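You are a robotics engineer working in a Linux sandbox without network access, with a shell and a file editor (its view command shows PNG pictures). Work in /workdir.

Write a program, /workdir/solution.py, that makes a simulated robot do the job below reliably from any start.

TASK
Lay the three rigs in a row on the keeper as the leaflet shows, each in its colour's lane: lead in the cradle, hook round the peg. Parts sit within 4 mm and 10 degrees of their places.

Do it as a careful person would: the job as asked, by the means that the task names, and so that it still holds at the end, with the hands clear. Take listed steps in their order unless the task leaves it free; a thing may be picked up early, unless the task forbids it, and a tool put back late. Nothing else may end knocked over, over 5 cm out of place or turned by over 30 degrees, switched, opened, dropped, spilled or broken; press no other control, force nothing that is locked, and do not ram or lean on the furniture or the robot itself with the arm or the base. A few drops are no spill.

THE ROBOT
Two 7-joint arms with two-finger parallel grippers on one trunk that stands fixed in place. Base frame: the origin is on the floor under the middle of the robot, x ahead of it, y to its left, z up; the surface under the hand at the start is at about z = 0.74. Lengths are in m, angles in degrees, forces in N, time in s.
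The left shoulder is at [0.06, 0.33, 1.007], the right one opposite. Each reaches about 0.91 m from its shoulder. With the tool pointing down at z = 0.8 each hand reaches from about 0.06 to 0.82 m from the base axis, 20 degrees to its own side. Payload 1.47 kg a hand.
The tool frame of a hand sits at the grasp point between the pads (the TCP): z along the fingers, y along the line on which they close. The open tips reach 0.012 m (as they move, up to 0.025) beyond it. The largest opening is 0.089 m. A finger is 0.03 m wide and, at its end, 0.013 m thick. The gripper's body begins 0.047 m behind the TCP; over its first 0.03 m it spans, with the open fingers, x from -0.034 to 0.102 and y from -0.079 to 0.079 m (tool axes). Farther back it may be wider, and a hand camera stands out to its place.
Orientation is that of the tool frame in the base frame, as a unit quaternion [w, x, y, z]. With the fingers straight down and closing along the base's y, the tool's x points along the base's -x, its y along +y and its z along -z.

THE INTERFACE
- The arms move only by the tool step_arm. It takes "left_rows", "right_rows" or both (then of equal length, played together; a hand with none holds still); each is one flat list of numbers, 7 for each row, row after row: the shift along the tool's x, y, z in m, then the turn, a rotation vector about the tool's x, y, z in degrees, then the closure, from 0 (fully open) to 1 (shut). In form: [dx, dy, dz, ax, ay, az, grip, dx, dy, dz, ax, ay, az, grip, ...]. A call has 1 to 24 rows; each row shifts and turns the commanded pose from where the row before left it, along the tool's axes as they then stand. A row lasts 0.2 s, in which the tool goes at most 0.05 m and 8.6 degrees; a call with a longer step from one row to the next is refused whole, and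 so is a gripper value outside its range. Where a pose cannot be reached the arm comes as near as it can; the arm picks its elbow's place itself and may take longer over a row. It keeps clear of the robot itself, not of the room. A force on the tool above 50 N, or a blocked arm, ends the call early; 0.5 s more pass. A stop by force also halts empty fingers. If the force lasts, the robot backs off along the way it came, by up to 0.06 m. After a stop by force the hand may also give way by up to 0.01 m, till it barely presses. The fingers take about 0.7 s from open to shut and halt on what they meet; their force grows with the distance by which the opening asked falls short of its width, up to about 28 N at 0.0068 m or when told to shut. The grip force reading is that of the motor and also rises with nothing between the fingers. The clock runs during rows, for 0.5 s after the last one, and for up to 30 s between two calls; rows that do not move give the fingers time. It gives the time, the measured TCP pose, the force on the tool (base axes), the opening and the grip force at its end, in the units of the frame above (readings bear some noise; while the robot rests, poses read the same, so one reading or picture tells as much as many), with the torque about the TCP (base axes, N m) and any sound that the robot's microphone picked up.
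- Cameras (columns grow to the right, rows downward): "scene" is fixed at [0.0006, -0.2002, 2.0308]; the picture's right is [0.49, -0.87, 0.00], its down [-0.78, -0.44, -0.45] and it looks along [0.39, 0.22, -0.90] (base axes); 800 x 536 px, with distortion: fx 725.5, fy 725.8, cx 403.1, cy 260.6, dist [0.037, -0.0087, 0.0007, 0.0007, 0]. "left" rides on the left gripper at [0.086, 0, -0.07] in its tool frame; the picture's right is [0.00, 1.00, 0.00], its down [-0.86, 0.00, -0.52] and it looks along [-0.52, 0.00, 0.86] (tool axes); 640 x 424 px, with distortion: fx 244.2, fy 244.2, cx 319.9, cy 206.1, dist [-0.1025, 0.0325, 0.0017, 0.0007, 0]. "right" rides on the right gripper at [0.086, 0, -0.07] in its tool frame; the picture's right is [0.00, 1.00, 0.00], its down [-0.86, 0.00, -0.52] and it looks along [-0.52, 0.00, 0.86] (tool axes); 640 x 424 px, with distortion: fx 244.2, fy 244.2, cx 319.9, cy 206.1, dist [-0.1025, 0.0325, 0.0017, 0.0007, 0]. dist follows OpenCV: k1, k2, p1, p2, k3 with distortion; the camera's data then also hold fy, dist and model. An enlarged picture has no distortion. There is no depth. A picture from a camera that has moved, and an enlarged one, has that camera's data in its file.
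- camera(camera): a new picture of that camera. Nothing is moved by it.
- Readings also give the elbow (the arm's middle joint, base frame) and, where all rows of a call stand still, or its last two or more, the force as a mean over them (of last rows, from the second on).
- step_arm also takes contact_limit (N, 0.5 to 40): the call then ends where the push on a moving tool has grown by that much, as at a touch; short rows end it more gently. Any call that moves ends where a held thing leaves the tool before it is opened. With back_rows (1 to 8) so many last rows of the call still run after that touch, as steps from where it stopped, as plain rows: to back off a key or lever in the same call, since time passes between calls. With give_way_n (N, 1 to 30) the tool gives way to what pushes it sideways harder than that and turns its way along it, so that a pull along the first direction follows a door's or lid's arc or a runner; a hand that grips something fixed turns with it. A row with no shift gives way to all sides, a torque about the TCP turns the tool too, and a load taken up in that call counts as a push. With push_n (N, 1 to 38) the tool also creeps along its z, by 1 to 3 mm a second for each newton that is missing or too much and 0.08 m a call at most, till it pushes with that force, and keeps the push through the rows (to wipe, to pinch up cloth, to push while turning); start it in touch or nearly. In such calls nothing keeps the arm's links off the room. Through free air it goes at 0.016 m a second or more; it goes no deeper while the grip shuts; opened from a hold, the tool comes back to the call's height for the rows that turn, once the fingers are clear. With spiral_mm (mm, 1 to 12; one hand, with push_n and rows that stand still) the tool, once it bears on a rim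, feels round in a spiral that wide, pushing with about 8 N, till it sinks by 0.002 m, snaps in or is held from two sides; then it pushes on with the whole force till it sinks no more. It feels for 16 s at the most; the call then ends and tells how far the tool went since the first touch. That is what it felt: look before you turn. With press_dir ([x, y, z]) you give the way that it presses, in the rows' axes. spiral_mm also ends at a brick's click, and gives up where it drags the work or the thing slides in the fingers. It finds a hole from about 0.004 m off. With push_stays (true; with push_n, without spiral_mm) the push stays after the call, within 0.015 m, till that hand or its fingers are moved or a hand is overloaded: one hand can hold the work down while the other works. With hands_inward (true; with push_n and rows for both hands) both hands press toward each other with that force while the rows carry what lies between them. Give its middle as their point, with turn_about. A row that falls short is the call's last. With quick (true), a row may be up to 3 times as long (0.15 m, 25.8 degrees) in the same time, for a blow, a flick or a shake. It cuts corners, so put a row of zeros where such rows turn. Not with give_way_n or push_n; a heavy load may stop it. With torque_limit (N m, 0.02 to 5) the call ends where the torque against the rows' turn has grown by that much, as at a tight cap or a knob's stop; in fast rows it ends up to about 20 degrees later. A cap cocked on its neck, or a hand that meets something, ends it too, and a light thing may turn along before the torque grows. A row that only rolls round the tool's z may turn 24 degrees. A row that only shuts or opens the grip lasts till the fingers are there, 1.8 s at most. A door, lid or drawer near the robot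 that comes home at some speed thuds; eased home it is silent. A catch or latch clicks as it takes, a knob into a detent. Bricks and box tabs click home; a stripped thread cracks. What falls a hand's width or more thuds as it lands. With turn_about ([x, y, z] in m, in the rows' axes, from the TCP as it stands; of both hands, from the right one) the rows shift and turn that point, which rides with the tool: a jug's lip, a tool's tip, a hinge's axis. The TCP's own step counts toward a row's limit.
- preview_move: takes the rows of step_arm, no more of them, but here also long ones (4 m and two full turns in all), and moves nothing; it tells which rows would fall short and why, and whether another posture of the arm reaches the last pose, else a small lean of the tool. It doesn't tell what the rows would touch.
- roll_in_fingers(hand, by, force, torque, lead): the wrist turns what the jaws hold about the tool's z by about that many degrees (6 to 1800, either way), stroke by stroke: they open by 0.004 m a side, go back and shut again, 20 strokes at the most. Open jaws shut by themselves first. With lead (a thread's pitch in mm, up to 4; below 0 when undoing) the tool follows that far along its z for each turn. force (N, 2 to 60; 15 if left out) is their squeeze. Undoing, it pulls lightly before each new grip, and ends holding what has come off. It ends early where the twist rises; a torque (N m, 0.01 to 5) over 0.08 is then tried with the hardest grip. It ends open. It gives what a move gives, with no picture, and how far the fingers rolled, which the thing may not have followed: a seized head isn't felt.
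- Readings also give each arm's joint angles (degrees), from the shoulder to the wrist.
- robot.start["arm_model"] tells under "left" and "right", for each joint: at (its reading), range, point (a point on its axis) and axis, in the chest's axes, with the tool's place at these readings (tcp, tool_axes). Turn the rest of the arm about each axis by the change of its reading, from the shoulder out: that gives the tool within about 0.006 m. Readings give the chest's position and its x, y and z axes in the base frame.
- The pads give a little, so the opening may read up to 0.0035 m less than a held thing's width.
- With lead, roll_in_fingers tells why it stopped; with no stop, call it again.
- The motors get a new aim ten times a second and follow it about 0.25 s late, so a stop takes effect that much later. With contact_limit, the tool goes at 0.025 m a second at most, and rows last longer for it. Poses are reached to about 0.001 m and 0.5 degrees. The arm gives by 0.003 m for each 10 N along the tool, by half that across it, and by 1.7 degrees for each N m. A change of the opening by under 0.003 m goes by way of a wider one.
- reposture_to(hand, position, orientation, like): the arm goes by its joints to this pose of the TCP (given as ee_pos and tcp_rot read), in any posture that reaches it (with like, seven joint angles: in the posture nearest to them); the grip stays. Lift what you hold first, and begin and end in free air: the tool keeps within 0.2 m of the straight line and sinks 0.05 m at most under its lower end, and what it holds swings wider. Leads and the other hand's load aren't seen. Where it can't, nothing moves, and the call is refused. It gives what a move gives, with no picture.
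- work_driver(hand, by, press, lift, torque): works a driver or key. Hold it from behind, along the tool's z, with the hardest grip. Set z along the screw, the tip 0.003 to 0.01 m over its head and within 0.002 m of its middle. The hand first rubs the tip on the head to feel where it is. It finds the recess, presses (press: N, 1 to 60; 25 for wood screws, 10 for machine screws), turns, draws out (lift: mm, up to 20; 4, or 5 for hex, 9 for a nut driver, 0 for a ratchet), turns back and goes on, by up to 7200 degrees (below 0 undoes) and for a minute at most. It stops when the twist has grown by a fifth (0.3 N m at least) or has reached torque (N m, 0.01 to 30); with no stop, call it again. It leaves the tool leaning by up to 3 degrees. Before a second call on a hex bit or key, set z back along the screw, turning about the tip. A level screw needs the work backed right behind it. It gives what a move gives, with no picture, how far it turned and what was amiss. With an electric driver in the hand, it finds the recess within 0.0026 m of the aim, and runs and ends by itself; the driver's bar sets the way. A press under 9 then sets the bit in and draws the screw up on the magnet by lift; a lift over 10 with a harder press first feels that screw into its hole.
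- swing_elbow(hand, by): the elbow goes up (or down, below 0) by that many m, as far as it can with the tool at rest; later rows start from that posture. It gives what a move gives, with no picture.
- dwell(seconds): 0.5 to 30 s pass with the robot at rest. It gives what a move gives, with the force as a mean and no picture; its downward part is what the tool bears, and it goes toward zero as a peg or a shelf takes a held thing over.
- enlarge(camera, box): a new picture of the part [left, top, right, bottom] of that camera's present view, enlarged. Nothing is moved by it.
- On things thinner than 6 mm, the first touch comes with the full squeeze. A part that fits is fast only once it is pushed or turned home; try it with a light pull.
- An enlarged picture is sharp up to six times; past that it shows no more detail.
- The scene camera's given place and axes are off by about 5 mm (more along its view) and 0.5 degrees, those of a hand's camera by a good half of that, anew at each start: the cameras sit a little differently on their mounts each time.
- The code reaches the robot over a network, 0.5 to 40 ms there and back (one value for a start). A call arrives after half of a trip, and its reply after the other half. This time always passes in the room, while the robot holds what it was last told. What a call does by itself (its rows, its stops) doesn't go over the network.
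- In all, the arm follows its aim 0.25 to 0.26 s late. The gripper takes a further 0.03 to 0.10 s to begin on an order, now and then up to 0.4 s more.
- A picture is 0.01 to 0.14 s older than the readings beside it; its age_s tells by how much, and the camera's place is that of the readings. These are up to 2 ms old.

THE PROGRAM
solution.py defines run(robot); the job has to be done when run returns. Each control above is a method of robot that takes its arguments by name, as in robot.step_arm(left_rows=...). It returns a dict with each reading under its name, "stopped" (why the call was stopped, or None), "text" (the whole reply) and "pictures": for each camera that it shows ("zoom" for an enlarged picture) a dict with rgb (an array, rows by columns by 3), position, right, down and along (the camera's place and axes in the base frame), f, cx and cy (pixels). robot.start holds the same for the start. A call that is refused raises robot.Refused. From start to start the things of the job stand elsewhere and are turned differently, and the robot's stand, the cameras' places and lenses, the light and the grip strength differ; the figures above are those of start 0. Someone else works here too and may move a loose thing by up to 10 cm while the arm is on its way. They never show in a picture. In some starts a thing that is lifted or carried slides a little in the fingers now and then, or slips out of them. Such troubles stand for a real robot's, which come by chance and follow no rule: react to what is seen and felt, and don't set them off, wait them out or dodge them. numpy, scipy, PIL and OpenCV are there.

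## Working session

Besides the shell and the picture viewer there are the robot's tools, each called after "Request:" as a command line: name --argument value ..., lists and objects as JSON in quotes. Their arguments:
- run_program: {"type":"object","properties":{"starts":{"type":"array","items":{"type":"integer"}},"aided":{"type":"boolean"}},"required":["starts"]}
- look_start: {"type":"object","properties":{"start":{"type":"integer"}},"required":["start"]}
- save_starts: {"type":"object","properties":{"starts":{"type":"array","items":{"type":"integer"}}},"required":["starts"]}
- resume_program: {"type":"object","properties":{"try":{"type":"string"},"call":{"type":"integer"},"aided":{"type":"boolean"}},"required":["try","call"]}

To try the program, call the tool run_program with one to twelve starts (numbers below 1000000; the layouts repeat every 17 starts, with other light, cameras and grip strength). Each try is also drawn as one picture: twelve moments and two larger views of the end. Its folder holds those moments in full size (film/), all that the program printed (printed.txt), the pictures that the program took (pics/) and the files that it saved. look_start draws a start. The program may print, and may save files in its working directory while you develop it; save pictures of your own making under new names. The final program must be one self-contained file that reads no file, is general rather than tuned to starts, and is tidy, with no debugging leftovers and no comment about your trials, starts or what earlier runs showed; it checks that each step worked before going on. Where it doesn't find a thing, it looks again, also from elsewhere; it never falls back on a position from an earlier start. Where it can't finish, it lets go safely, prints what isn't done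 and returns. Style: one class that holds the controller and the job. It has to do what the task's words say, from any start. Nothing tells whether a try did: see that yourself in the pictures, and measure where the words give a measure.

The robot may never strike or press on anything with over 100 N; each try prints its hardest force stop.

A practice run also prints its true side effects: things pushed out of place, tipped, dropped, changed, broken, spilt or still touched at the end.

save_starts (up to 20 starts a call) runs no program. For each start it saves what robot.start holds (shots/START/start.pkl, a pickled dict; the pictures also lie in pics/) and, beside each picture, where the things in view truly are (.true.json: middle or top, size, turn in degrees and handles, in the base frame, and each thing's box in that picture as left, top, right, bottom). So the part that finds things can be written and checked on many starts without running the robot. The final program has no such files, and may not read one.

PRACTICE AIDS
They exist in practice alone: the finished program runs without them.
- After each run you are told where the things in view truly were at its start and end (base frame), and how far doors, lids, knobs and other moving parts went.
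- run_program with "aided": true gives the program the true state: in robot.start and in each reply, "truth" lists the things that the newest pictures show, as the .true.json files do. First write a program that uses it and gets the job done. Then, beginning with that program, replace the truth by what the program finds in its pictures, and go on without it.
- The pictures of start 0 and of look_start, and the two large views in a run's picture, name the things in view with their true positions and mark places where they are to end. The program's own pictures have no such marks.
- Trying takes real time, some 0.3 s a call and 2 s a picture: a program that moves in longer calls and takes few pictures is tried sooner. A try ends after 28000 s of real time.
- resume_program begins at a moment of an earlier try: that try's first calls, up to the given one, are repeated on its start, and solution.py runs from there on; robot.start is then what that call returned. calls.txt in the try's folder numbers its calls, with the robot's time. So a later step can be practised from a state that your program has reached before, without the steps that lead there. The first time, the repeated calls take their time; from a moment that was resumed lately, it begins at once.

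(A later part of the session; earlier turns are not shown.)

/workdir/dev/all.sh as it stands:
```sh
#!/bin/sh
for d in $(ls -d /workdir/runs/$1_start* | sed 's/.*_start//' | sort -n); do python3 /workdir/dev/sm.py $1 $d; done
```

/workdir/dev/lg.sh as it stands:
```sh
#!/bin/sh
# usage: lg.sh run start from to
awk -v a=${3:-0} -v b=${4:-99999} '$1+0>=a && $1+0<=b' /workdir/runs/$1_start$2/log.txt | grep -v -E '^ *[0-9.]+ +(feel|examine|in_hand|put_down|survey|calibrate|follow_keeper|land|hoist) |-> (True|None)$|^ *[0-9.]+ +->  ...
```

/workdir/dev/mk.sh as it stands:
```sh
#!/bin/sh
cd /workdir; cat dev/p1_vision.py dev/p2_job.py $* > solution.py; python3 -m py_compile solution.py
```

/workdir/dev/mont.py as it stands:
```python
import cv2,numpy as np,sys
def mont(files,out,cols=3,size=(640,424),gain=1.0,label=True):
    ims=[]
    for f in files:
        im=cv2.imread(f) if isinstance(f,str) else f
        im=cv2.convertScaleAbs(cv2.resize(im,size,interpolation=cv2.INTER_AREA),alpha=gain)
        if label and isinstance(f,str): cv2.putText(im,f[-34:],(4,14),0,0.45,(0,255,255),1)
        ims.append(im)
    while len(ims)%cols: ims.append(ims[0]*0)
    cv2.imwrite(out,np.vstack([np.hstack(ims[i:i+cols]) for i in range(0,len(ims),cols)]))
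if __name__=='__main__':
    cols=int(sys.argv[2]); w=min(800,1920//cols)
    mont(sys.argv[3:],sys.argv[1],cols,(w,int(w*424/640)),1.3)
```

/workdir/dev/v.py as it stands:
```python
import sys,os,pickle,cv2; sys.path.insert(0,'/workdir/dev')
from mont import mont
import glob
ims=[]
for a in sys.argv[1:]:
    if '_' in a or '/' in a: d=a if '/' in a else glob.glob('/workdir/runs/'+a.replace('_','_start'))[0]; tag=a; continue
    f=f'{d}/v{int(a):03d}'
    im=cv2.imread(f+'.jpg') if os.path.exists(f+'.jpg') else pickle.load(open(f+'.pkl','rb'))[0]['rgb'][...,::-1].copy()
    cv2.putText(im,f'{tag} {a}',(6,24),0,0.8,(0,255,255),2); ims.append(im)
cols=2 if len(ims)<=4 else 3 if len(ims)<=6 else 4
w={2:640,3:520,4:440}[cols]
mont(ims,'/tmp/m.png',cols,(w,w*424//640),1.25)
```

Request:
run_program --starts '[51,56,60]' --aided true

```text
start 51: the program ran to its end; ended at 1124 s after 767 calls; force stops 0; side effects: none; picture: runs/031_start51/film.png
truly, at the start (base frame, m): red beaded hook middle [0.518, 0.141, 0.754], turned 152.0 degrees; red lead weight middle [0.601, 0.083, 0.757], turned 146.0 degrees; yellow beaded hook middle [0.383, 0.306, 0.745], turned 51.0 degrees; yellow lead weight middle [0.532, 0.302, 0.748], turned 0.0 degrees; blue beaded hook middle [0.408, 0.132, 0.754], turned 141.0 degrees; blue lead weight middle [0.456, 0.037, 0.757], turned 64.0 degrees; yellow rig braid middle [0.471, 0.315, 0.741]; blue rig braid middle [0.45, 0.097, 0.75]; rig keeper middle [0.51, -0.28, 0.753], turned -90.0 degrees; red rig braid middle [0.557, 0.109, 0.75]; rig parts board middle [0.52, 0.075, 0.747], turned -90.0 degrees
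truly, at the end (base frame, m): red beaded hook middle [0.436, -0.029, 0.754], turned 44.0 degrees; red lead weight middle [0.426, -0.066, 0.772], turned -154.0 degrees; yellow beaded hook middle [0.383, 0.306, 0.745], turned 51.0 degrees; yellow lead weight middle [0.532, 0.302, 0.748], turned 0.0 degrees; blue beaded hook middle [0.553, 0.172, 0.754], turned -76.0 degrees; blue lead weight middle [0.456, 0.037, 0.757], turned 64.0 degrees; blue rig braid middle [0.499, 0.091, 0.751]; red rig braid middle [0.431, -0.038, 0.759]; rig parts board middle [0.52, 0.075, 0.747], turned -90.0 degrees; yellow rig braid middle [0.471, 0.315, 0.741]
EXCEPTION
t 1124.2 pics 130 {'red': [], 'yellow': [], 'blue': []}

start 56: the program ran to its end; ended at 1124 s after 742 calls; force stops 0; side effects: none; picture: runs/031_start56/film.png
truly, at the start (base frame, m): red beaded hook middle [0.378, 0.147, 0.754], turned 139.0 degrees; red lead weight middle [0.451, 0.034, 0.757], turned 177.0 degrees; yellow beaded hook middle [0.349, 0.243, 0.745], turned 1.0 degrees; yellow lead weight middle [0.526, 0.133, 0.748], turned -119.0 degrees; blue beaded hook middle [0.287, 0.153, 0.754], turned 73.0 degrees; blue lead weight middle [0.354, 0.017, 0.758], turned 129.0 degrees; rig leaflet middle [0.722, -0.116, 0.873], turned -98.0 degrees; red rig braid middle [0.409, 0.095, 0.75]; yellow rig braid middle [0.466, 0.207, 0.743]; rig parts board middle [0.339, 0.065, 0.747], turned -89.0 degrees; blue rig braid middle [0.334, 0.088, 0.75]; rig keeper middle [0.36, -0.33, 0.753], turned -90.0 degrees
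truly, at the end (base frame, m): red beaded hook middle [0.288, 0.139, 0.771], turned -85.0 degrees; red lead weight middle [0.291, 0.158, 0.772], turned -45.0 degrees; yellow beaded hook middle [0.352, 0.246, 0.745], turned 0.0 degrees; yellow lead weight middle [0.526, 0.133, 0.748], turned -119.0 degrees; blue beaded hook middle [0.232, 0.185, 0.754], turned -40.0 degrees; blue lead weight middle [0.354, 0.019, 0.758], turned 116.0 degrees; blue rig braid middle [0.316, 0.086, 0.75]; red rig braid middle [0.299, 0.137, 0.757]; rig parts board middle [0.34, 0.07, 0.747], turned -90.0 degrees
EXCEPTION
t 1124.0 pics 106 {'red': [], 'yellow': [], 'blue': []}

start 60: the program ran to its end; ended at 1135 s after 730 calls; force stops 0; side effects: none; picture: runs/031_start60/film.png
truly, at the start (base frame, m): red beaded hook middle [0.527, 0.147, 0.754], turned 140.0 degrees; red lead weight middle [0.601, 0.034, 0.757], turned 166.0 degrees; yellow beaded hook middle [0.413, 0.154, 0.745], turned -108.0 degrees; yellow lead weight middle [0.395, 0.012, 0.748], turned 139.0 degrees; blue beaded hook middle [0.57, 0.263, 0.745], turned -77.0 degrees; blue lead weight middle [0.607, 0.132, 0.757], turned 180.0 degrees; yellow rig braid middle [0.423, 0.062, 0.745]; rig parts board middle [0.579, 0.045, 0.747], turned -94.0 degrees; red rig braid middle [0.558, 0.093, 0.75]; blue rig braid middle [0.574, 0.149, 0.75]; rig keeper middle [0.51, -0.33, 0.753], turned -90.0 degrees
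truly, at the end (base frame, m): red beaded hook middle [0.486, -0.008, 0.754], turned 56.0 degrees; red lead weight middle [0.574, 0.038, 0.757], turned -139.0 degrees; yellow beaded hook middle [0.416, 0.165, 0.745], turned -149.0 degrees; yellow lead weight middle [0.395, 0.012, 0.748], turned 139.0 degrees; blue beaded hook middle [0.57, 0.264, 0.745], turned -97.0 degrees; blue lead weight middle [0.607, 0.133, 0.757], turned -180.0 degrees; yellow rig braid middle [0.415, 0.08, 0.742]; red rig braid middle [0.577, 0.042, 0.751]; rig parts board middle [0.58, 0.046, 0.747], turned -94.0 degrees; blue rig braid middle [0.573, 0.15, 0.75]; rig keeper middle [0.51, -0.33, 0.753], turned -90.0 degrees
EXCEPTION
t 1134.5 pics 109 {'red': [], 'yellow': [], 'blue': []}
```

```bash
cd /workdir; for s in 51 56 60; do python3 dev/sm.py 031 $s | sed 's/ aside//g; s/LAND-FAIL abandon//g; s/survey:r/sv/g; s/fetch://g' | cut -c1-2600; echo; done
```

```text
51: cal-right |25 sv |33 rh DROP abandon |79 sv |87 rh EXAM-NONE(v14) |96 sv |110 rh FOUL(v19) MISS(v19) |129 rh EXAM-NONE(v23) tease drag SHORT15 F20 MISS(v23) |159 sv |166 rh tease shift |203 sv |210 rl EXAM-NONE(v34) |228 sv |238 rl EXAM-NONE(v40) tease shift SHORT13 |287 sv |297 rh DROP abandon |337 sv |343 rh FOUL(v50) DROP abandon |392 sv ONLY(lead) |429 rl drag SHORT9 F12 MISS(v62) |457 sv ONLY(lead) |476 rl EXAM-NONE(v71) |495 sv ONLY(lead) |534 rl |596 rh EXAM-NONE(v86) |604 sv |614 rl drag MISS(v90) |649 rl |698 rh DROP abandon |740 sv ONLY(lead) |772 rl |820 rh DROP abandon |867 sv |876 rh DROP abandon |914 sv |919 rh DROP abandon |967 sv |975 rh DROP abandon |1021 sv |1027 rh DROP abandon |1075 sv |1083 rh DROP abandon |1123 sv if self.state['clock'] > CAP: raise TimeoutError TimeoutError END 1124

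56: cal-right |27 sv |35 rh DROP abandon |82 sv |89 rh SHORT8 F12 drag MISS(v14) |114 rh DROP abandon |150 sv |159 rh DROP abandon |203 sv |210 rh DROP abandon |246 sv |252 rh DROP abandon |302 sv |311 rh HOIST-FAIL abandon |333 sv |341 rh FOUL(v36) DROP abandon |379 sv |384 rh DROP abandon |431 sv |439 rh DROP abandon |481 sv |490 rh drag MISS(v49) |522 rh drag MISS(v51) |544 rh drag MISS(v53) |567 rh drag MISS(v55) |590 rl |642 rl |686 rh EXAM-NONE(v61) |694 sv |704 rh DROP abandon |749 sv |772 rh EXAM-NONE(v76) |786 sv ONLY(lead) |813 rl SIDE(v84) shift |852 sv ONLY(lead) |881 rl drag MISS(v92) |907 sv |917 rh SIDE(v96) shift |946 rl |997 rl |1042 rh SLIP HOIST-FAIL abandon |1077 sv |1084 rh DROP abandon |1120 sv if self.state['clock'] > CAP: raise TimeoutError TimeoutError END 1124

60: cal-right |27 sv |36 rh DROP abandon |82 sv |91 rh FOUL(v14) DROP abandon |133 sv ONLY(lead) |168 rl |220 rh DROP abandon |266 sv |276 rh DROP abandon |315 sv |322 rh FOUL(v36) DROP abandon |370 sv |380 rh SHORT20 F22 drag MISS(v40) |409 rh DROP abandon |469 sv |475 rh DROP abandon |524 sv |531 rh EXAM-NONE(v52) |552 sv |566 rh HOIST-FAIL abandon |601 sv |607 rh drag MISS(v60) |632 rh DROP abandon |666 sv |672 rh DROP abandon |718 sv |725 rh DROP abandon |760 sv |766 rh cal-left drag SHORT15 MISS(v76) |805 rh drag SHORT12 MISS(v78) |830 rh drag SHORT17 MISS(v80) |851 rh drag MISS(v82) |878 rl EXAM-NONE(v85) |903 sv |911 rl |965 rh EXAM-NONE(v92) |972 sv |983 rh FOUL(v97) DROP abandon |1028 sv ONLY(lead) |1066 rl |1130 rh if self.state['clock'] > CAP: raise TimeoutError TimeoutError END 1134
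```

```bash
cd /workdir; W=170 dev/lg.sh 031 56 318 333; W=170 dev/lg.sh 031 60 575 601; W=170 dev/lg.sh 031 56 495 545;  W=170 dev/lg.sh 031 60 790 830; python3 dev/v.py 031_56 32 49 51 53 55 57 59 031_60 56 76 78 80 82
```

```text
319 fit [31, 32] red hook [.4050 .1255 .7563 227.6 -1.2 14.5] m0.14 w1.00 TRUE [.4048 .1241 .754 ] -132 t14
319 pick right red hook [.4050 .1255 .7563 227.6 -1.2 14.5] .005
324 fol touch [.4048 .1242 .7525 -137.8 -0.8 7.1] off [-0.6 -0.8 1.1] F [0.2, 0.8, 0.6] w .0229 J3 -1.1 cr .000
327 -> [-.0013 .0000 .0028 0.0 0.2 7.5] None
327 layout free right hook way 90 [ .274 -.109 .749] [.2744 .0811 .7559 89.8 0.0 0.0]
329 -> False
329 abandon right hook
332 -> False
332 -> False
576 fit [55, 56] red hook [.5512 -.0434 .7553 219.3 -0.1 16.2] m0.15 w1.00 TRUE [ .5521 -.044 .754 ] -140 t13
576 pick right red hook [.5512 -.0434 .7553 219.3 -0.1 16.2] .005
581 fol touch [.5497 -.0426 .7534 -132.5 -0.1 7.1] off [-1.9 1.2 3. ] F [0.2, 0.2, 1.5] w .0288 J3 -7.0 cr .000
584 -> [-.0005 .0000 .0005 0.0 -1.0 9.2] None
584 layout free right hook way 45 [ .409 -.073 .748] [.5434 .0606 .7554 44.9 0.0 0.0]
597 -> False
597 abandon right hook
498 fol None [.2195 -.0801 .8090 -94.6 -0.2 0.0] off [ 1.2 -0.2 2.8] F [0.1, -0.8, 0.4] w .0888 J3 4.7 cr .000
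501 fit [48, 49] red hook [.2623 -.1159 .7571 260.8 14.7 -178.5] m0.95 w0.29 TRUE [ .262 -.1104 .758 ] 34 t102
501 fit [48, 49] red hook [.2622 -.1089 .7484 33.6 -5.2 -101.8] m0.19 w0.94 TRUE [ .262 -.1104 .758 ] 34 t102
501 pick right red hook [.2622 -.1089 .7484 33.6 -5.2 -101.8] .005
508 fol touch [.2625 -.1090 .7589 33.8 -2.4 7.1] off [ 0.5 -0.7 15.5] F [-0.8, -0.1, 1.0] w .0229 J3 -6.4 cr .000
513 drag right hook [.2622 -.1089 .7484 33.6 -5.2 -101.8] [-.2625 .9649 0. ]
513 rub right hook [.2622 -.1089 .7484 33.6 -5.2 -101.8] [-.0079 .0289 0. ] 33.63342353469224
517 fol touch [.2642 -.1164 .7546 33.4 -0.3 -0.1] off [ 0.1 -0.2 3.2] F [-0.1, -0.3, 1.0] w 0.0 J3 2.2 cr .000
520 fol None [.2570 -.0869 .7511 33.4 -0.2 -0.1] off [ 0.6 0.5 -3.5] F [0.7, 0.3, 0.0] w 0.0 J3 5.2 cr .000
522 -> None None
522 -> False
522 fetch red hook
526 fit [50, 51] red hook [.2607 -.1051 .7467 60.7 -1.6 -108.4] m1.38 w0.21 TRUE [ .2613 -.1047 .749 ] 27 t174
526 fit [50, 51] red hook [.2610 -.1045 .7479 27.3 -6.7 179.5] m0.20 w0.95 TRUE [ .2613 -.1047 .749 ] 27 t174
526 pick right red hook [.2610 -.1045 .7479 27.3 -6.7 179.5] .005
531 fol touch [.2613 -.1068 .7571 27.2 -3.1 7.1] off [ 0.3 -3. 14.2] F [-0.8, -0.2, 0.1] w .0224 J3 -3.3 cr .000
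536 drag right hook [.2610 -.1045 .7479 27.3 -6.7 179.5] [-.4455 .8953 0. ]
536 rub right hook [.2610 -.1045 .7479 27.3 -6.7 179.5] [-.0134 .0269 0. ] 27.31647900380768
539 fol touch [.2626 -.1118 .7549 27.4 0.3 -0.3] off [-1.7 -0.6 4. ] F [0.7, -0.8, 1.6] w .0002 J3 5.6 cr .000
542 fol None [.2490 -.0846 .7502 27.4 0.4 -0.3] off [-0.3 0.3 -4.7] F [0.4, 0.6, 0.1] w .0002 J3 8.8 cr .000
544 -> None None
544 -> False
544 fetch red hook
792 follow left touch [.7363 .0766 .7516 112.3 0.3 -6.8] off [-1.5 -1.1 11.3] F [0.3, 0.0, 0.9] w .0227 J3 -4.5 cr .000
797 follow left None [.7303 .0736 .7936 112.3 0.3 -6.8] off [-1.1 -1.2 -2.6] F [0.1, 0.3, -0.4] w .0229 J3 -4.9 cr .000
797 drag left hook [.7372 .0775 .7452 292.4 -0.5 -7.6] [ .9844 -.1761 0. ]
797 rub left hook [.7372 .0775 .7452 292.4 -0.5 -7.6] [ .0295 -.0053 0. ] 472.3500858410293
800 follow left touch [.7300 .0793 .7527 112.3 0.6 -1.1] off [0.1 0.5 4.5] F [0.3, -0.5, 0.3] w 0.0 J3 -2.7 cr .000
803 follow left None [.7446 .0772 .7529 112.4 0.8 -0.8] off [-14.9 3.2 0.2] F [-0.6, 0.0, 3.5] w 0.0 J3 -2.4 cr .000
804 follow left None [.7467 .0759 .7944 112.4 2.7 -2.9] off [ 2.2 -1.3 -3.5] F [0.0, 0.1, -0.4] w 0.0 J3 -2.7 cr .000
804 -> None None
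804 -> False
804 fetch red hook
809 fit [77, 78] red hook [.7391 .0776 .7412 325.9 0.2 -44.6] m2.03 w0.26 TRUE [.7364 .0766 .748 ] -70 t8
809 fit [77, 78] red hook [.7366 .0777 .7457 289.4 0.3 -10.4] m0.16 w0.95 TRUE [.7364 .0766 .748 ] -70 t8
809 pick left red hook [.7366 .0777 .7457 289.4 0.3 -10.4] .005
818 follow left touch [.7358 .0769 .7526 -70.7 -0.1 7.1] off [-1.4 -1. 11.8] F [0.6, -0.1, 1.6] w .0223 J3 -3.7 cr .000
822 drag left hook [.7366 .0777 .7457 289.4 0.3 -10.4] [ .6695 -.7428 0. ]
822 rub left hook [.7366 .0777 .7457 289.4 0.3 -10.4] [ .0201 -.0223 0. ] 289.4169390056875
826 follow left touch [.7314 .0829 .7529 -70.6 -0.5 0.5] off [-0.2 -0.4 4.2] F [0.4, 0.0, 0.4] w .0001 J3 -0.9 cr .000
828 follow left None [.7413 .0730 .7528 -70.6 -0.4 0.7] off [-10.1 12.5 -0.1] F [-0.5, 1.2, 2.5] w .0001 J3 -0.9 cr .000
```

View /tmp/m.png

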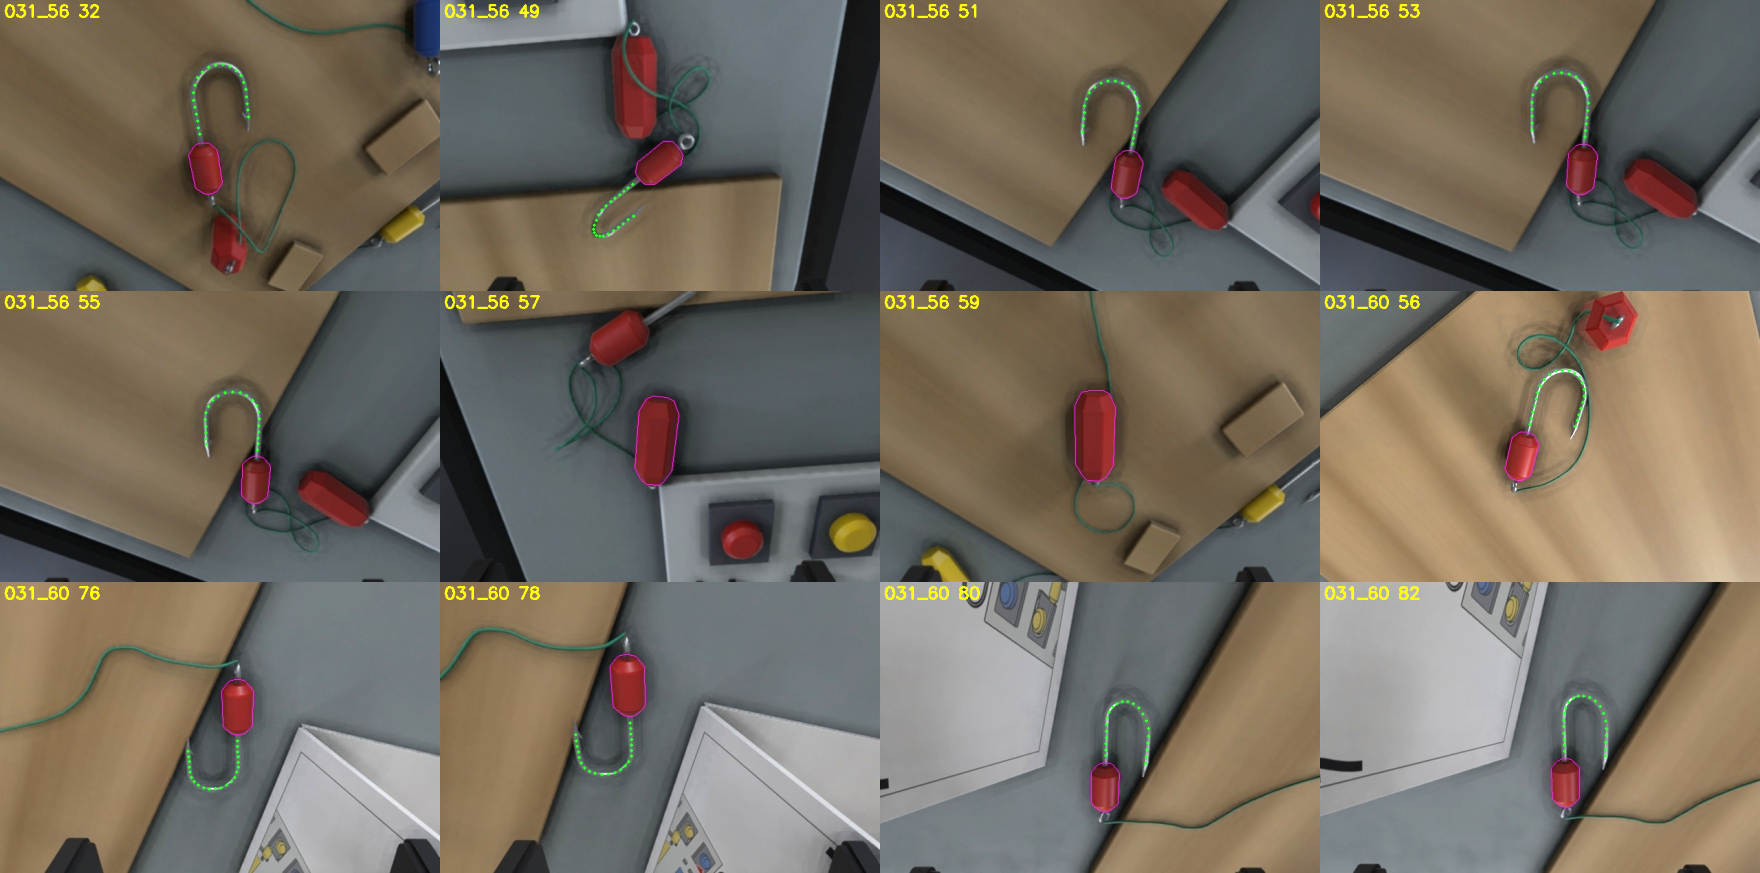

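```bash
cd /workdir; dev/mk.sh dev/p3_debug.py; cp dev/p1_vision.py dev/p1_c10.py; cp dev/p2_job.py dev/p2_c10.py; df -h /workdir | tail -1
```

```text
/dev/vda        252G   10G   72G  13% /
```

Request:
run_program --starts '[88,49,68,52,53,55,57,58,59,50,62,64]' --aided true

```text
start 88: the program ran to its end; ended at 1209 s after 834 calls; force stops 0; side effects: none; picture: runs/032_start88/film.png
truly, at the start (base frame, m): red beaded hook middle [0.622, 0.248, 0.753], turned -145.0 degrees; red lead weight middle [0.668, 0.096, 0.748], turned -60.0 degrees; yellow beaded hook middle [0.328, 0.077, 0.745], turned -132.0 degrees; yellow lead weight middle [0.467, 0.038, 0.757], turned 24.0 degrees; blue beaded hook middle [0.392, 0.073, 0.754], turned -169.0 degrees; blue lead weight middle [0.407, 0.037, 0.758], turned 93.0 degrees; blue rig braid middle [0.421, 0.071, 0.751]; red rig braid middle [0.628, 0.176, 0.75]; rig parts board middle [0.506, 0.083, 0.747], turned -95.0 degrees; yellow rig braid middle [0.375, 0.064, 0.748]; rig keeper middle [0.46, -0.28, 0.753], turned -90.0 degrees
truly, at the end (base frame, m): red beaded hook middle [0.407, -0.164, 0.759], turned -91.0 degrees; red lead weight middle [0.398, -0.398, 0.76], turned -89.0 degrees; yellow beaded hook middle [0.462, -0.164, 0.759], turned -91.0 degrees; yellow lead weight middle [0.453, -0.398, 0.76], turned -92.0 degrees; blue beaded hook middle [0.517, -0.164, 0.759], turned -90.0 degrees; blue lead weight middle [0.509, -0.397, 0.76], turned -90.0 degrees
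t 1209.2 pics 135 {'red': ['hook', 'lead'], 'yellow': ['hook', 'lead'], 'blue': ['hook', 'lead']}

start 49: the program ran to its end; ended at 1087 s after 763 calls; force stops 0; side effects: none; picture: runs/032_start49/film.png
truly, at the start (base frame, m): red beaded hook middle [0.676, 0.145, 0.745], turned -180.0 degrees; red lead weight middle [0.651, 0.019, 0.757], turned -20.0 degrees; yellow beaded hook middle [0.31, 0.218, 0.745], turned 73.0 degrees; yellow lead weight middle [0.345, 0.064, 0.749], turned -163.0 degrees; blue beaded hook middle [0.427, 0.276, 0.75], turned -58.0 degrees; blue lead weight middle [0.342, 0.144, 0.748], turned 92.0 degrees; blue rig braid middle [0.416, 0.162, 0.75]; rig keeper middle [0.46, -0.28, 0.753], turned -90.0 degrees; yellow rig braid middle [0.347, 0.149, 0.741]; rig parts board middle [0.505, 0.115, 0.747], turned -85.0 degrees; red rig braid middle [0.601, 0.088, 0.75]; rig leaflet middle [0.798, -0.191, 0.873], turned -91.0 degrees
truly, at the end (base frame, m): red beaded hook middle [0.407, -0.164, 0.759], turned -92.0 degrees; red lead weight middle [0.398, -0.397, 0.76], turned -90.0 degrees; yellow beaded hook middle [0.462, -0.164, 0.759], turned -91.0 degrees; yellow lead weight middle [0.454, -0.397, 0.76], turned -90.0 degrees; blue beaded hook middle [0.517, -0.164, 0.759], turned -91.0 degrees; blue lead weight middle [0.508, -0.398, 0.76], turned -91.0 degrees
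t 1087.5 pics 124 {'red': ['hook', 'lead'], 'yellow': ['hook', 'lead'], 'blue': ['hook', 'lead']}

start 68: the program ran to its end; ended at 848 s after 625 calls; force stops 0; side effects: none; picture: runs/032_start68/film.png
truly, at the start (base frame, m): red beaded hook middle [0.518, 0.141, 0.754], turned 152.0 degrees; red lead weight middle [0.601, 0.083, 0.757], turned 146.0 degrees; yellow beaded hook middle [0.383, 0.306, 0.745], turned 51.0 degrees; yellow lead weight middle [0.532, 0.302, 0.748], turned 0.0 degrees; blue beaded hook middle [0.408, 0.132, 0.754], turned 141.0 degrees; blue lead weight middle [0.456, 0.036, 0.757], turned 64.0 degrees; yellow rig braid middle [0.472, 0.315, 0.741]; blue rig braid middle [0.45, 0.097, 0.75]; red rig braid middle [0.557, 0.108, 0.75]; rig keeper middle [0.51, -0.28, 0.753], turned -90.0 degrees; rig parts board middle [0.52, 0.075, 0.747], turned -90.0 degrees
truly, at the end (base frame, m): red beaded hook middle [0.457, -0.164, 0.759], turned -89.0 degrees; red lead weight middle [0.449, -0.397, 0.76], turned -90.0 degrees; yellow beaded hook middle [0.512, -0.165, 0.759], turned -89.0 degrees; yellow lead weight middle [0.503, -0.397, 0.76], turned -92.0 degrees; blue beaded hook middle [0.567, -0.164, 0.759], turned -88.0 degrees; blue lead weight middle [0.559, -0.397, 0.76], turned -90.0 degrees
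t 848.4 pics 111 {'red': ['hook', 'lead'], 'yellow': ['hook', 'lead'], 'blue': ['hook', 'lead']}

start 52: the program ran to its end; ended at 886 s after 666 calls; force stops 0; side effects: none; picture: runs/032_start52/film.png
truly, at the start (base frame, m): red beaded hook middle [0.483, 0.246, 0.745], turned 9.0 degrees; red lead weight middle [0.713, 0.177, 0.748], turned -44.0 degrees; yellow beaded hook middle [0.352, 0.096, 0.755], turned -16.0 degrees; yellow lead weight middle [0.558, 0.215, 0.749], turned 16.0 degrees; blue beaded hook middle [0.5, -0.087, 0.754], turned 24.0 degrees; blue lead weight middle [0.362, -0.012, 0.748], turned -128.0 degrees; yellow rig braid middle [0.46, 0.15, 0.749]; rig parts board middle [0.52, 0.025, 0.747], turned -90.0 degrees; blue rig braid middle [0.461, -0.031, 0.75]; red rig braid middle [0.608, 0.217, 0.742]; rig keeper middle [0.51, -0.33, 0.753], turned -90.0 degrees; rig leaflet middle [0.796, -0.262, 0.873], turned -85.0 degrees
truly, at the end (base frame, m): red beaded hook middle [0.457, -0.214, 0.759], turned -90.0 degrees; red lead weight middle [0.448, -0.447, 0.76], turned -90.0 degrees; yellow beaded hook middle [0.513, -0.214, 0.759], turned -89.0 degrees; yellow lead weight middle [0.504, -0.447, 0.76], turned -90.0 degrees; blue beaded hook middle [0.567, -0.214, 0.759], turned -89.0 degrees; blue lead weight middle [0.558, -0.447, 0.76], turned -90.0 degrees
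t 885.9 pics 113 {'red': ['hook', 'lead'], 'yellow': ['hook', 'lead'], 'blue': ['hook', 'lead']}

start 53: the program ran to its end; ended at 1139 s after 833 calls; force stops 0; side effects: none; picture: runs/032_start53/film.png
truly, at the start (base frame, m): red beaded hook middle [0.513, -0.115, 0.751], turned 146.0 degrees; red lead weight middle [0.558, 0.07, 0.748], turned -164.0 degrees; yellow beaded hook middle [0.35, 0.03, 0.754], turned -2.0 degrees; yellow lead weight middle [0.357, -0.115, 0.757], turned 31.0 degrees; blue beaded hook middle [0.562, 0.144, 0.745], turned 179.0 degrees; blue lead weight middle [0.525, -0.027, 0.748], turned 74.0 degrees; yellow rig braid middle [0.36, -0.059, 0.75]; blue rig braid middle [0.52, 0.052, 0.743]; rig parts board middle [0.372, 0.002, 0.747], turned -93.0 degrees; rig keeper middle [0.36, -0.38, 0.753], turned -90.0 degrees; red rig braid middle [0.526, -0.002, 0.747]; rig leaflet middle [0.719, -0.201, 0.873], turned -90.0 degrees
truly, at the end (base frame, m): red beaded hook middle [0.308, -0.264, 0.759], turned -88.0 degrees; red lead weight middle [0.298, -0.497, 0.76], turned -90.0 degrees; yellow beaded hook middle [0.362, -0.264, 0.759], turned -92.0 degrees; yellow lead weight middle [0.353, -0.498, 0.76], turned -90.0 degrees; blue beaded hook middle [0.417, -0.264, 0.759], turned -89.0 degrees; blue lead weight middle [0.409, -0.496, 0.76], turned -90.0 degrees
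t 1139.4 pics 147 {'red': ['hook', 'lead'], 'yellow': ['hook', 'lead'], 'blue': ['hook', 'lead']}

start 55: the program ran to its end; ended at 886 s after 668 calls; force stops 0; side effects: none; picture: runs/032_start55/film.png
truly, at the start (base frame, m): red beaded hook middle [0.52, 0.117, 0.749], turned -33.0 degrees; red lead weight middle [0.555, -0.035, 0.748], turned 16.0 degrees; yellow beaded hook middle [0.214, 0.14, 0.749], turned 173.0 degrees; yellow lead weight middle [0.349, 0.251, 0.748], turned -8.0 degrees; blue beaded hook middle [0.304, 0.168, 0.754], turned -100.0 degrees; blue lead weight middle [0.354, 0.071, 0.758], turned -131.0 degrees; rig keeper middle [0.36, -0.28, 0.753], turned -90.0 degrees; blue rig braid middle [0.35, 0.1, 0.751]; rig parts board middle [0.37, 0.075, 0.747], turned -90.0 degrees; yellow rig braid middle [0.255, 0.203, 0.747]; red rig braid middle [0.505, 0.031, 0.749]; rig leaflet middle [0.735, -0.094, 0.873], turned -95.0 degrees
truly, at the end (base frame, m): red beaded hook middle [0.307, -0.165, 0.759], turned -91.0 degrees; red lead weight middle [0.298, -0.397, 0.76], turned -90.0 degrees; yellow beaded hook middle [0.362, -0.164, 0.759], turned -89.0 degrees; yellow lead weight middle [0.353, -0.397, 0.76], turned -91.0 degrees; blue beaded hook middle [0.418, -0.164, 0.759], turned -89.0 degrees; blue lead weight middle [0.408, -0.397, 0.76], turned -89.0 degrees
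t 885.5 pics 113 {'red': ['hook', 'lead'], 'yellow': ['hook', 'lead'], 'blue': ['hook', 'lead']}

start 57: the program ran to its end; ended at 751 s after 545 calls; force stops 0; side effects: none; picture: runs/032_start57/film.png
truly, at the start (base frame, m): red beaded hook middle [0.604, 0.01, 0.745], turned 138.0 degrees; red lead weight middle [0.559, 0.136, 0.748], turned 29.0 degrees; yellow beaded hook middle [0.269, 0.207, 0.756], turned -86.0 degrees; yellow lead weight middle [0.285, 0.093, 0.758], turned 11.0 degrees; blue beaded hook middle [0.385, 0.104, 0.754], turned 151.0 degrees; blue lead weight middle [0.306, 0.041, 0.757], turned -64.0 degrees; rig keeper middle [0.36, -0.28, 0.753], turned -90.0 degrees; blue rig braid middle [0.36, 0.078, 0.75]; rig parts board middle [0.357, 0.096, 0.747], turned -93.0 degrees; yellow rig braid middle [0.273, 0.109, 0.75]; red rig braid middle [0.565, 0.073, 0.742]; rig leaflet middle [0.747, -0.111, 0.873], turned -95.0 degrees
truly, at the end (base frame, m): red beaded hook middle [0.307, -0.164, 0.759], turned -88.0 degrees; red lead weight middle [0.298, -0.397, 0.76], turned -90.0 degrees; yellow beaded hook middle [0.362, -0.164, 0.759], turned -92.0 degrees; yellow lead weight middle [0.353, -0.397, 0.76], turned -91.0 degrees; blue beaded hook middle [0.417, -0.164, 0.759], turned -89.0 degrees; blue lead weight middle [0.407, -0.397, 0.76], turned -90.0 degrees
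t 750.9 pics 93 {'red': ['hook', 'lead'], 'yellow': ['hook', 'lead'], 'blue': ['hook', 'lead']}

start 58: the program ran to its end; ended at 1645 s after 1140 calls; force stops 0; side effects: none; picture: runs/032_start58/film.png
truly, at the start (base frame, m): red beaded hook middle [0.541, 0.171, 0.754], turned -140.0 degrees; red lead weight middle [0.596, 0.085, 0.757], turned -20.0 degrees; yellow beaded hook middle [0.342, 0.203, 0.745], turned 134.0 degrees; yellow lead weight middle [0.439, 0.095, 0.757], turned -145.0 degrees; blue beaded hook middle [0.464, 0.178, 0.754], turned -36.0 degrees; blue lead weight middle [0.46, 0.04, 0.757], turned -151.0 degrees; yellow rig braid middle [0.385, 0.159, 0.745]; blue rig braid middle [0.51, 0.097, 0.75]; red rig braid middle [0.558, 0.11, 0.75]; rig parts board middle [0.539, 0.097, 0.747], turned -91.0 degrees; rig keeper middle [0.51, -0.28, 0.753], turned -90.0 degrees
truly, at the end (base frame, m): red beaded hook middle [0.457, -0.164, 0.759], turned -90.0 degrees; red lead weight middle [0.448, -0.397, 0.76], turned -90.0 degrees; yellow beaded hook middle [0.512, -0.165, 0.759], turned -92.0 degrees; yellow lead weight middle [0.503, -0.397, 0.76], turned -91.0 degrees; blue beaded hook middle [0.567, -0.165, 0.759], turned -91.0 degrees; blue lead weight middle [0.558, -0.397, 0.76], turned -91.0 degrees
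t 1644.7 pics 180 {'red': ['hook', 'lead'], 'yellow': ['hook', 'lead'], 'blue': ['hook', 'lead']}

start 59: the program ran to its end; ended at 1608 s after 1101 calls; force stops 0; side effects: none; picture: runs/032_start59/film.png
truly, at the start (base frame, m): red beaded hook middle [0.467, 0.138, 0.754], turned 157.0 degrees; red lead weight middle [0.547, 0.086, 0.757], turned -61.0 degrees; yellow beaded hook middle [0.632, 0.215, 0.745], turned 125.0 degrees; yellow lead weight middle [0.479, 0.2, 0.757], turned -168.0 degrees; blue beaded hook middle [0.385, 0.203, 0.754], turned 77.0 degrees; blue lead weight middle [0.449, 0.069, 0.757], turned 4.0 degrees; red rig braid middle [0.501, 0.111, 0.75]; rig parts board middle [0.47, 0.101, 0.747], turned -83.0 degrees; blue rig braid middle [0.424, 0.15, 0.75]; yellow rig braid middle [0.565, 0.216, 0.748]; rig keeper middle [0.46, -0.28, 0.753], turned -90.0 degrees; rig leaflet middle [0.842, -0.146, 0.873], turned -96.0 degrees
truly, at the end (base frame, m): red beaded hook middle [0.407, -0.164, 0.759], turned -92.0 degrees; red lead weight middle [0.398, -0.397, 0.76], turned -89.0 degrees; yellow beaded hook middle [0.462, -0.164, 0.759], turned -88.0 degrees; yellow lead weight middle [0.454, -0.397, 0.76], turned -90.0 degrees; blue beaded hook middle [0.517, -0.164, 0.759], turned -90.0 degrees; blue lead weight middle [0.507, -0.397, 0.76], turned -90.0 degrees
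t 1608.3 pics 177 {'red': ['hook', 'lead'], 'yellow': ['hook', 'lead'], 'blue': ['hook', 'lead']}

start 50: the program ran to its end; ended at 813 s after 651 calls; force stops 0; side effects: none; picture: runs/032_start50/film.png
truly, at the start (base frame, m): red beaded hook middle [0.381, 0.148, 0.754], turned 153.0 degrees; red lead weight middle [0.448, 0.037, 0.757], turned -93.0 degrees; yellow beaded hook middle [0.398, 0.21, 0.75], turned 120.0 degrees; yellow lead weight middle [0.503, 0.062, 0.753], turned -27.0 degrees; blue beaded hook middle [0.261, 0.09, 0.754], turned 121.0 degrees; blue lead weight middle [0.31, -0.012, 0.757], turned 156.0 degrees; rig parts board middle [0.351, 0.023, 0.747], turned -91.0 degrees; yellow rig braid middle [0.428, 0.154, 0.748]; blue rig braid middle [0.314, 0.066, 0.75]; red rig braid middle [0.396, 0.094, 0.75]; rig keeper middle [0.36, -0.33, 0.753], turned -90.0 degrees; rig leaflet middle [0.731, -0.232, 0.873], turned -99.0 degrees
truly, at the end (base frame, m): red beaded hook middle [0.308, -0.214, 0.759], turned -91.0 degrees; red lead weight middle [0.298, -0.446, 0.76], turned -89.0 degrees; yellow beaded hook middle [0.362, -0.214, 0.759], turned -90.0 degrees; yellow lead weight middle [0.353, -0.446, 0.76], turned -90.0 degrees; blue beaded hook middle [0.417, -0.214, 0.759], turned -90.0 degrees; blue lead weight middle [0.409, -0.446, 0.761], turned -90.0 degrees
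t 813.2 pics 135 {'red': ['hook', 'lead'], 'yellow': ['hook', 'lead'], 'blue': ['hook', 'lead']}

start 62: the program ran to its end; ended at 780 s after 566 calls; force stops 0; side effects: none; picture: runs/032_start62/film.png
truly, at the start (base frame, m): red beaded hook middle [0.567, 0.1, 0.753], turned -155.0 degrees; red lead weight middle [0.479, -0.115, 0.757], turned -43.0 degrees; yellow beaded hook middle [0.25, 0.07, 0.75], turned 86.0 degrees; yellow lead weight middle [0.287, -0.073, 0.757], turned 174.0 degrees; blue beaded hook middle [0.289, 0.038, 0.754], turned 140.0 degrees; blue lead weight middle [0.352, 0.016, 0.757], turned 92.0 degrees; red rig braid middle [0.497, -0.004, 0.751]; rig parts board middle [0.401, 0.018, 0.747], turned -88.0 degrees; rig keeper middle [0.36, -0.33, 0.753], turned -90.0 degrees; yellow rig braid middle [0.298, 0.017, 0.75]; blue rig braid middle [0.327, 0.046, 0.75]; rig leaflet middle [0.716, -0.256, 0.873], turned -93.0 degrees
truly, at the end (base frame, m): red beaded hook middle [0.307, -0.214, 0.759], turned -88.0 degrees; red lead weight middle [0.298, -0.447, 0.76], turned -89.0 degrees; yellow beaded hook middle [0.362, -0.214, 0.759], turned -91.0 degrees; yellow lead weight middle [0.353, -0.447, 0.76], turned -92.0 degrees; blue beaded hook middle [0.417, -0.214, 0.759], turned -90.0 degrees; blue lead weight middle [0.408, -0.446, 0.76], turned -90.0 degrees
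t 780.2 pics 98 {'red': ['hook', 'lead'], 'yellow': ['hook', 'lead'], 'blue': ['hook', 'lead']}

start 64: the program ran to its end; ended at 918 s after 659 calls; force stops 0; side effects: none; picture: runs/032_start64/film.png
truly, at the start (base frame, m): red beaded hook middle [0.61, 0.208, 0.756], turned -67.0 degrees; red lead weight middle [0.6, 0.086, 0.758], turned -127.0 degrees; yellow beaded hook middle [0.495, 0.135, 0.756], turned 17.0 degrees; yellow lead weight middle [0.415, -0.034, 0.757], turned 159.0 degrees; blue beaded hook middle [0.461, 0.17, 0.754], turned -57.0 degrees; blue lead weight middle [0.499, 0.068, 0.757], turned 8.0 degrees; red rig braid middle [0.609, 0.104, 0.75]; blue rig braid middle [0.506, 0.091, 0.751]; rig parts board middle [0.509, 0.092, 0.747], turned -88.0 degrees; yellow rig braid middle [0.48, 0.049, 0.751]; rig keeper middle [0.51, -0.28, 0.753], turned -90.0 degrees; rig leaflet middle [0.908, -0.103, 0.873], turned -90.0 degrees
truly, at the end (base frame, m): red beaded hook middle [0.458, -0.164, 0.759], turned -90.0 degrees; red lead weight middle [0.449, -0.397, 0.76], turned -90.0 degrees; yellow beaded hook middle [0.513, -0.164, 0.759], turned -90.0 degrees; yellow lead weight middle [0.503, -0.397, 0.76], turned -89.0 degrees; blue beaded hook middle [0.567, -0.164, 0.759], turned -90.0 degrees; blue lead weight middle [0.559, -0.397, 0.76], turned -90.0 degrees
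t 918.4 pics 115 {'red': ['hook', 'lead'], 'yellow': ['hook', 'lead'], 'blue': ['hook', 'lead']}
```

```bash
cd /workdir; dev/all.sh 032 | sed -E 's/( ok\[[^]]*\]){6} END/ END/; s/survey:/sv:/g; s/fetch://g' | cut -c1-1500
```

```text
49: cal-right |24 sv:r |35 rh cal-left aside LEFT |109 rh |179 lead:r ring60/t60 shift |218 rh |273 lead:r ring-60/t60 shift |310 rh |366 lead:r ring0/t0 ok[90 t0] |416 hook:r ok[88 t0] ok[90 t0] |474 sv:y |489 yh |558 lead:y ring60/t120 shift |600 yh |657 lead:y ring0/t180 ok[90 t180] |703 hook:y ok[89 t0] ok[90 t180] |763 sv:b |778 bh |833 lead:b ring-60/t60 shift |870 bh |924 lead:b ring0/t0 ok[89 t0] |970 hook:b ok[89 t0] ok[89 t0] END 1082
50: cal-right |26 sv:r |39 rh SIDE(v11) shift |69 rh |124 lead:r ring0/t0 ok[91 t0] |168 hook:r ok[89 t0] ok[91 t0] |216 sv:y |231 yh |295 lead:y ring0/t0 ok[90 t7] |344 hook:y ok[90 t0] ok[90 t7] |406 sv:b |420 bh |483 lead:b ring0/t180 ok[90 t170] |541 hook:b BAD(v87)[89 t0] |610 nudge:bh ok[90 t0] BAD(v101)[91 t0] ok[89 t0] BAD(v112)[90 t6] ok[90 t0] ok[90 t172] ok[90 t0] |716 nudge:rl ok[91 t0] |737 nudge:yl ok[90 t0] END 805
52: cal-right |25 sv:r |37 rh |94 lead:r ring0/t0 ok[90 t0] |144 hook:r ok[90 t0] ok[90 t0] |194 sv:y |208 yh drag MISS(v33) |233 yh SIDE(v35) shift |259 yh |312 lead:y ring-60/t60 shift |352 yh |409 lead:y ring0/t0 ok[90 t9] |460 hook:y |493 hook:y roll_over |509 hook:y ok[91 t0] ok[90 t0] |560 sv:b |575 bh |632 lead:b ring60/t60 shift |672 bh |724 lead:b ring0/t0 ok[90 t0] |770 hook:b ok[91 t0] ok[90 t0] END 880
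53: cal-right |27 sv:r |40 rh |102 lead:r ring-60/t60 shift |139 rh |193 lead:r ring-60/t60 shift |231 rh |286 lead:r ring-60/t60 shift |325 rh |384 lead:r ring0/t0 ok[90 t0] |430 hook:r ok[92 t0] ok[90 t0] |480 sv:y |494 yh |552 lead:y ring-60/t120 shift |590 yh |643 lead:y ring0/t180 BAD(v85)[90 t170] |702 nudge:yl ok[90 t180] |716 hook:y ok[88 t0] ok[90 t180] |772 sv:b |786 bh |853 lead:b ring-60/t120 shift |899 bh |952 lead:b ring0/t180 BAD(v125)[89 t170] |1012 nudge:bl ok[90 t180] |1026 hook:b ok[91 t0] ok[90 t180] END 1132
55: cal-right |26 sv:r |37 rh SIDE(v11) shift |66 rh |122 lead:r ring-60/t120 shift |159 rh |214 lead:r ring-60/t120 shift |253 rh |309 lead:r ring0/t180 ok[90 t180] |362 hook:r ok[89 t0] ok[90 t180] |418 sv:y |432 yh |500 lead:y ring0/t180 BAD(v69)[88 t162] |568 nudge:yl ok[90 t180] |582 hook:y ok[91 t0] ok[89 t180] |639 sv:b |654 bh |716 lead:b ring0/t0 ok[91 t0] |768 hook:b ok[91 t0] ok[91 t0] END 880
57: cal-right |26 sv:r |40 rh |106 lead:r ring0/t180 ok[90 t180] |154 hook:r ok[92 t0] ok[90 t180] |211 sv:y |226 yh |285 lead:y ring60/t60 shift |332 yh |390 lead:y ring0/t0 ok[89 t0] |439 hook:y ok[88 t0] ok[89 t0] |498 sv:b |513 bh |578 lead:b ring0/t0 ok[90 t0] |625 hook:b ok[91 t0] ok[90 t0] END 747
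58: cal-right |26 sv:r |38 rh |96 lead:r ring60/t120 shift |139 rh |194 lead:r ring60/t120 shift |231 rh |288 lead:r ring0/t180 SLIP shift |326 sv:r |334 lead:r ring60/t59 shift |381 rh |439 lead:r ring0/t0 ok[90 t0] |487 hook:r ok[90 t0] ok[90 t0] |541 sv:y |556 yh |619 lead:y ring-60/t60 shift |657 yh |714 lead:y ring0/t0 ok[90 t0] |762 hook:y ok[88 t0] ok[89 t0] |819 sv:b |834 bh |893 lead:b ring-60/t60 shift |934 bh |990 lead:b ring60/t120 shift |1030 bh |1103 lead:b ring60/t120 shift |1151 bh FOUL(v126) |1215 lead:b FOUL(v129) |1220 bl EXAM-NONE(v129) |1230 sv:b |1242 bh FOUL(v135) |1300 lead:b FOUL(v138) |1304 bl EXAM-NONE(v138) |1316 sv:b |1325 bh |1385 lead:b ring-60/t60 shift |1426 bh |1485 lead:b ok[89 t0] |1530 hook:b ok[89 t0] ok[89 t0] END 1639
59: cal-right |25 sv:r |38 rh |100 lead:r SLIP shift |131 sv:r |140 lead:r ring0/t0 SLIP shift |183 sv:r |191 lead:r EXAM-NONE(v28) |200 sv:r |210 rh |281 lead:r shift SLIP |310 sv:r |319 lead:r ring-60/t60 shift |360 rh |414 lead:r ring0/t0 ok[91 t0] |468 hook:r SIDE(v59) |508 sv:r |518 hook:r roll_over |537 hook:r ok[88 t0] ok[91 t0] |592 sv:y |608 yh cal-left aside LEFT |678 yh |742 lead:y ring0/t0 BAD(v95)[89 t10] |804 nudge:yl ok[90 t0] |818 hook:y ok[92 t0] ok[90 t0] |879 sv:b |894 bh |962 lead:b ring60/t60 shift |1005 bh |1073 lead:b ring60/t60 shift |1120 bh |1192 lead:b ring60/t60 shift |1236 bh |1316 lead:b ring60/t59 shift |1361 bh |1438 lead:b ring0/t0 ok[90 t0] |1490 hook:b ok[90 t0] ok[90 t0] END 1602
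62: cal-right |27 sv:r |40 rh SIDE(v11) shift |71 rh |131 lead:r ring0/t0 ok[91 t0] |184 hook:r ok[92 t0] ok[91 t0] |237 sv:y ON:33hook draw_back |265 bh aside |316 sv:y |326 yh |391 lead:y SLIP shift |424 sv:y |432 lead:y ring0/t180 ok[88 t180] |483 hook:y ok[89 t0] ok[88 t180] |540 sv:b |556 bh |619 lead:b ring0/t180 ok[90 t180] |663 hook:b ok[90 t0] ok[90 t180] END 772
64: cal-right |25 sv:r |37 rh cal-left aside LEFT |104 rh |172 lead:r ring0/t0 BAD(v31)[90 t11] |239 nudge:rl ok[90 t0] |254 hook:r ok[90 t0] ok[90 t0] |308 sv:y |323 yh SHORT18 |385 lead:y ring-60/t120 shift |424 yh |479 lead:y ring0/t180 ok[91 t180] |527 hook:y ok[90 t0] ok[91 t180] |582 sv:b |598 bh |657 lead:b ring-60/t126 shift |697 bh |753 lead:b ring0/t180 ok[90 t180] |801 hook:b ok[90 t0] ok[90 t180] END 910
68: cal-right |25 sv:r |37 rh |97 lead:r ring60/t120 shift |138 rh |192 lead:r ring0/t180 ok[90 t180] |238 hook:r ok[91 t0] ok[90 t180] |290 sv:y |304 yh |368 lead:y ring60/t120 shift |410 yh |465 lead:y ring0/t180 ok[88 t180] |513 hook:y ok[91 t0] ok[88 t180] |572 sv:b |587 bh |648 lead:b ring0/t178 BAD(v89)[90 t138] |710 nudge:bl ok[90 t120] |728 hook:b ok[92 t0] ok[90 t120] END 840
88: cal-right |25 sv:r |38 rh cal-left drag MISS(v13) |78 rh drag SHORT10 MISS(v15) |108 rh aside LEFT |171 rh |239 lead:r ring0/t180 ok[91 t180] |293 hook:r roll_over |310 hook:r roll_over |331 hook:r ok[89 t0] ok[91 t180] |387 sv:y ON:43hook draw_back |414 bh aside |468 sv:y |476 yh FOUL(v51) |536 lead:y EXAM-NONE(v54) |549 sv:y |560 yh |611 lead:y FOUL(v63) |616 yl EXAM-NONE(v63) |627 sv:y |637 lead:y ring-60/t120 shift |687 yh |757 lead:y ring0/t180 ok[88 t180] |812 hook:y ok[89 t0] ok[88 t180] |873 sv:b |887 bh |943 lead:b ring60/t130 shift |984 bh |1037 lead:b ring0/t180 ok[90 t180] |1084 hook:b ok[90 t0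] ok[90 t180] END 1203
```

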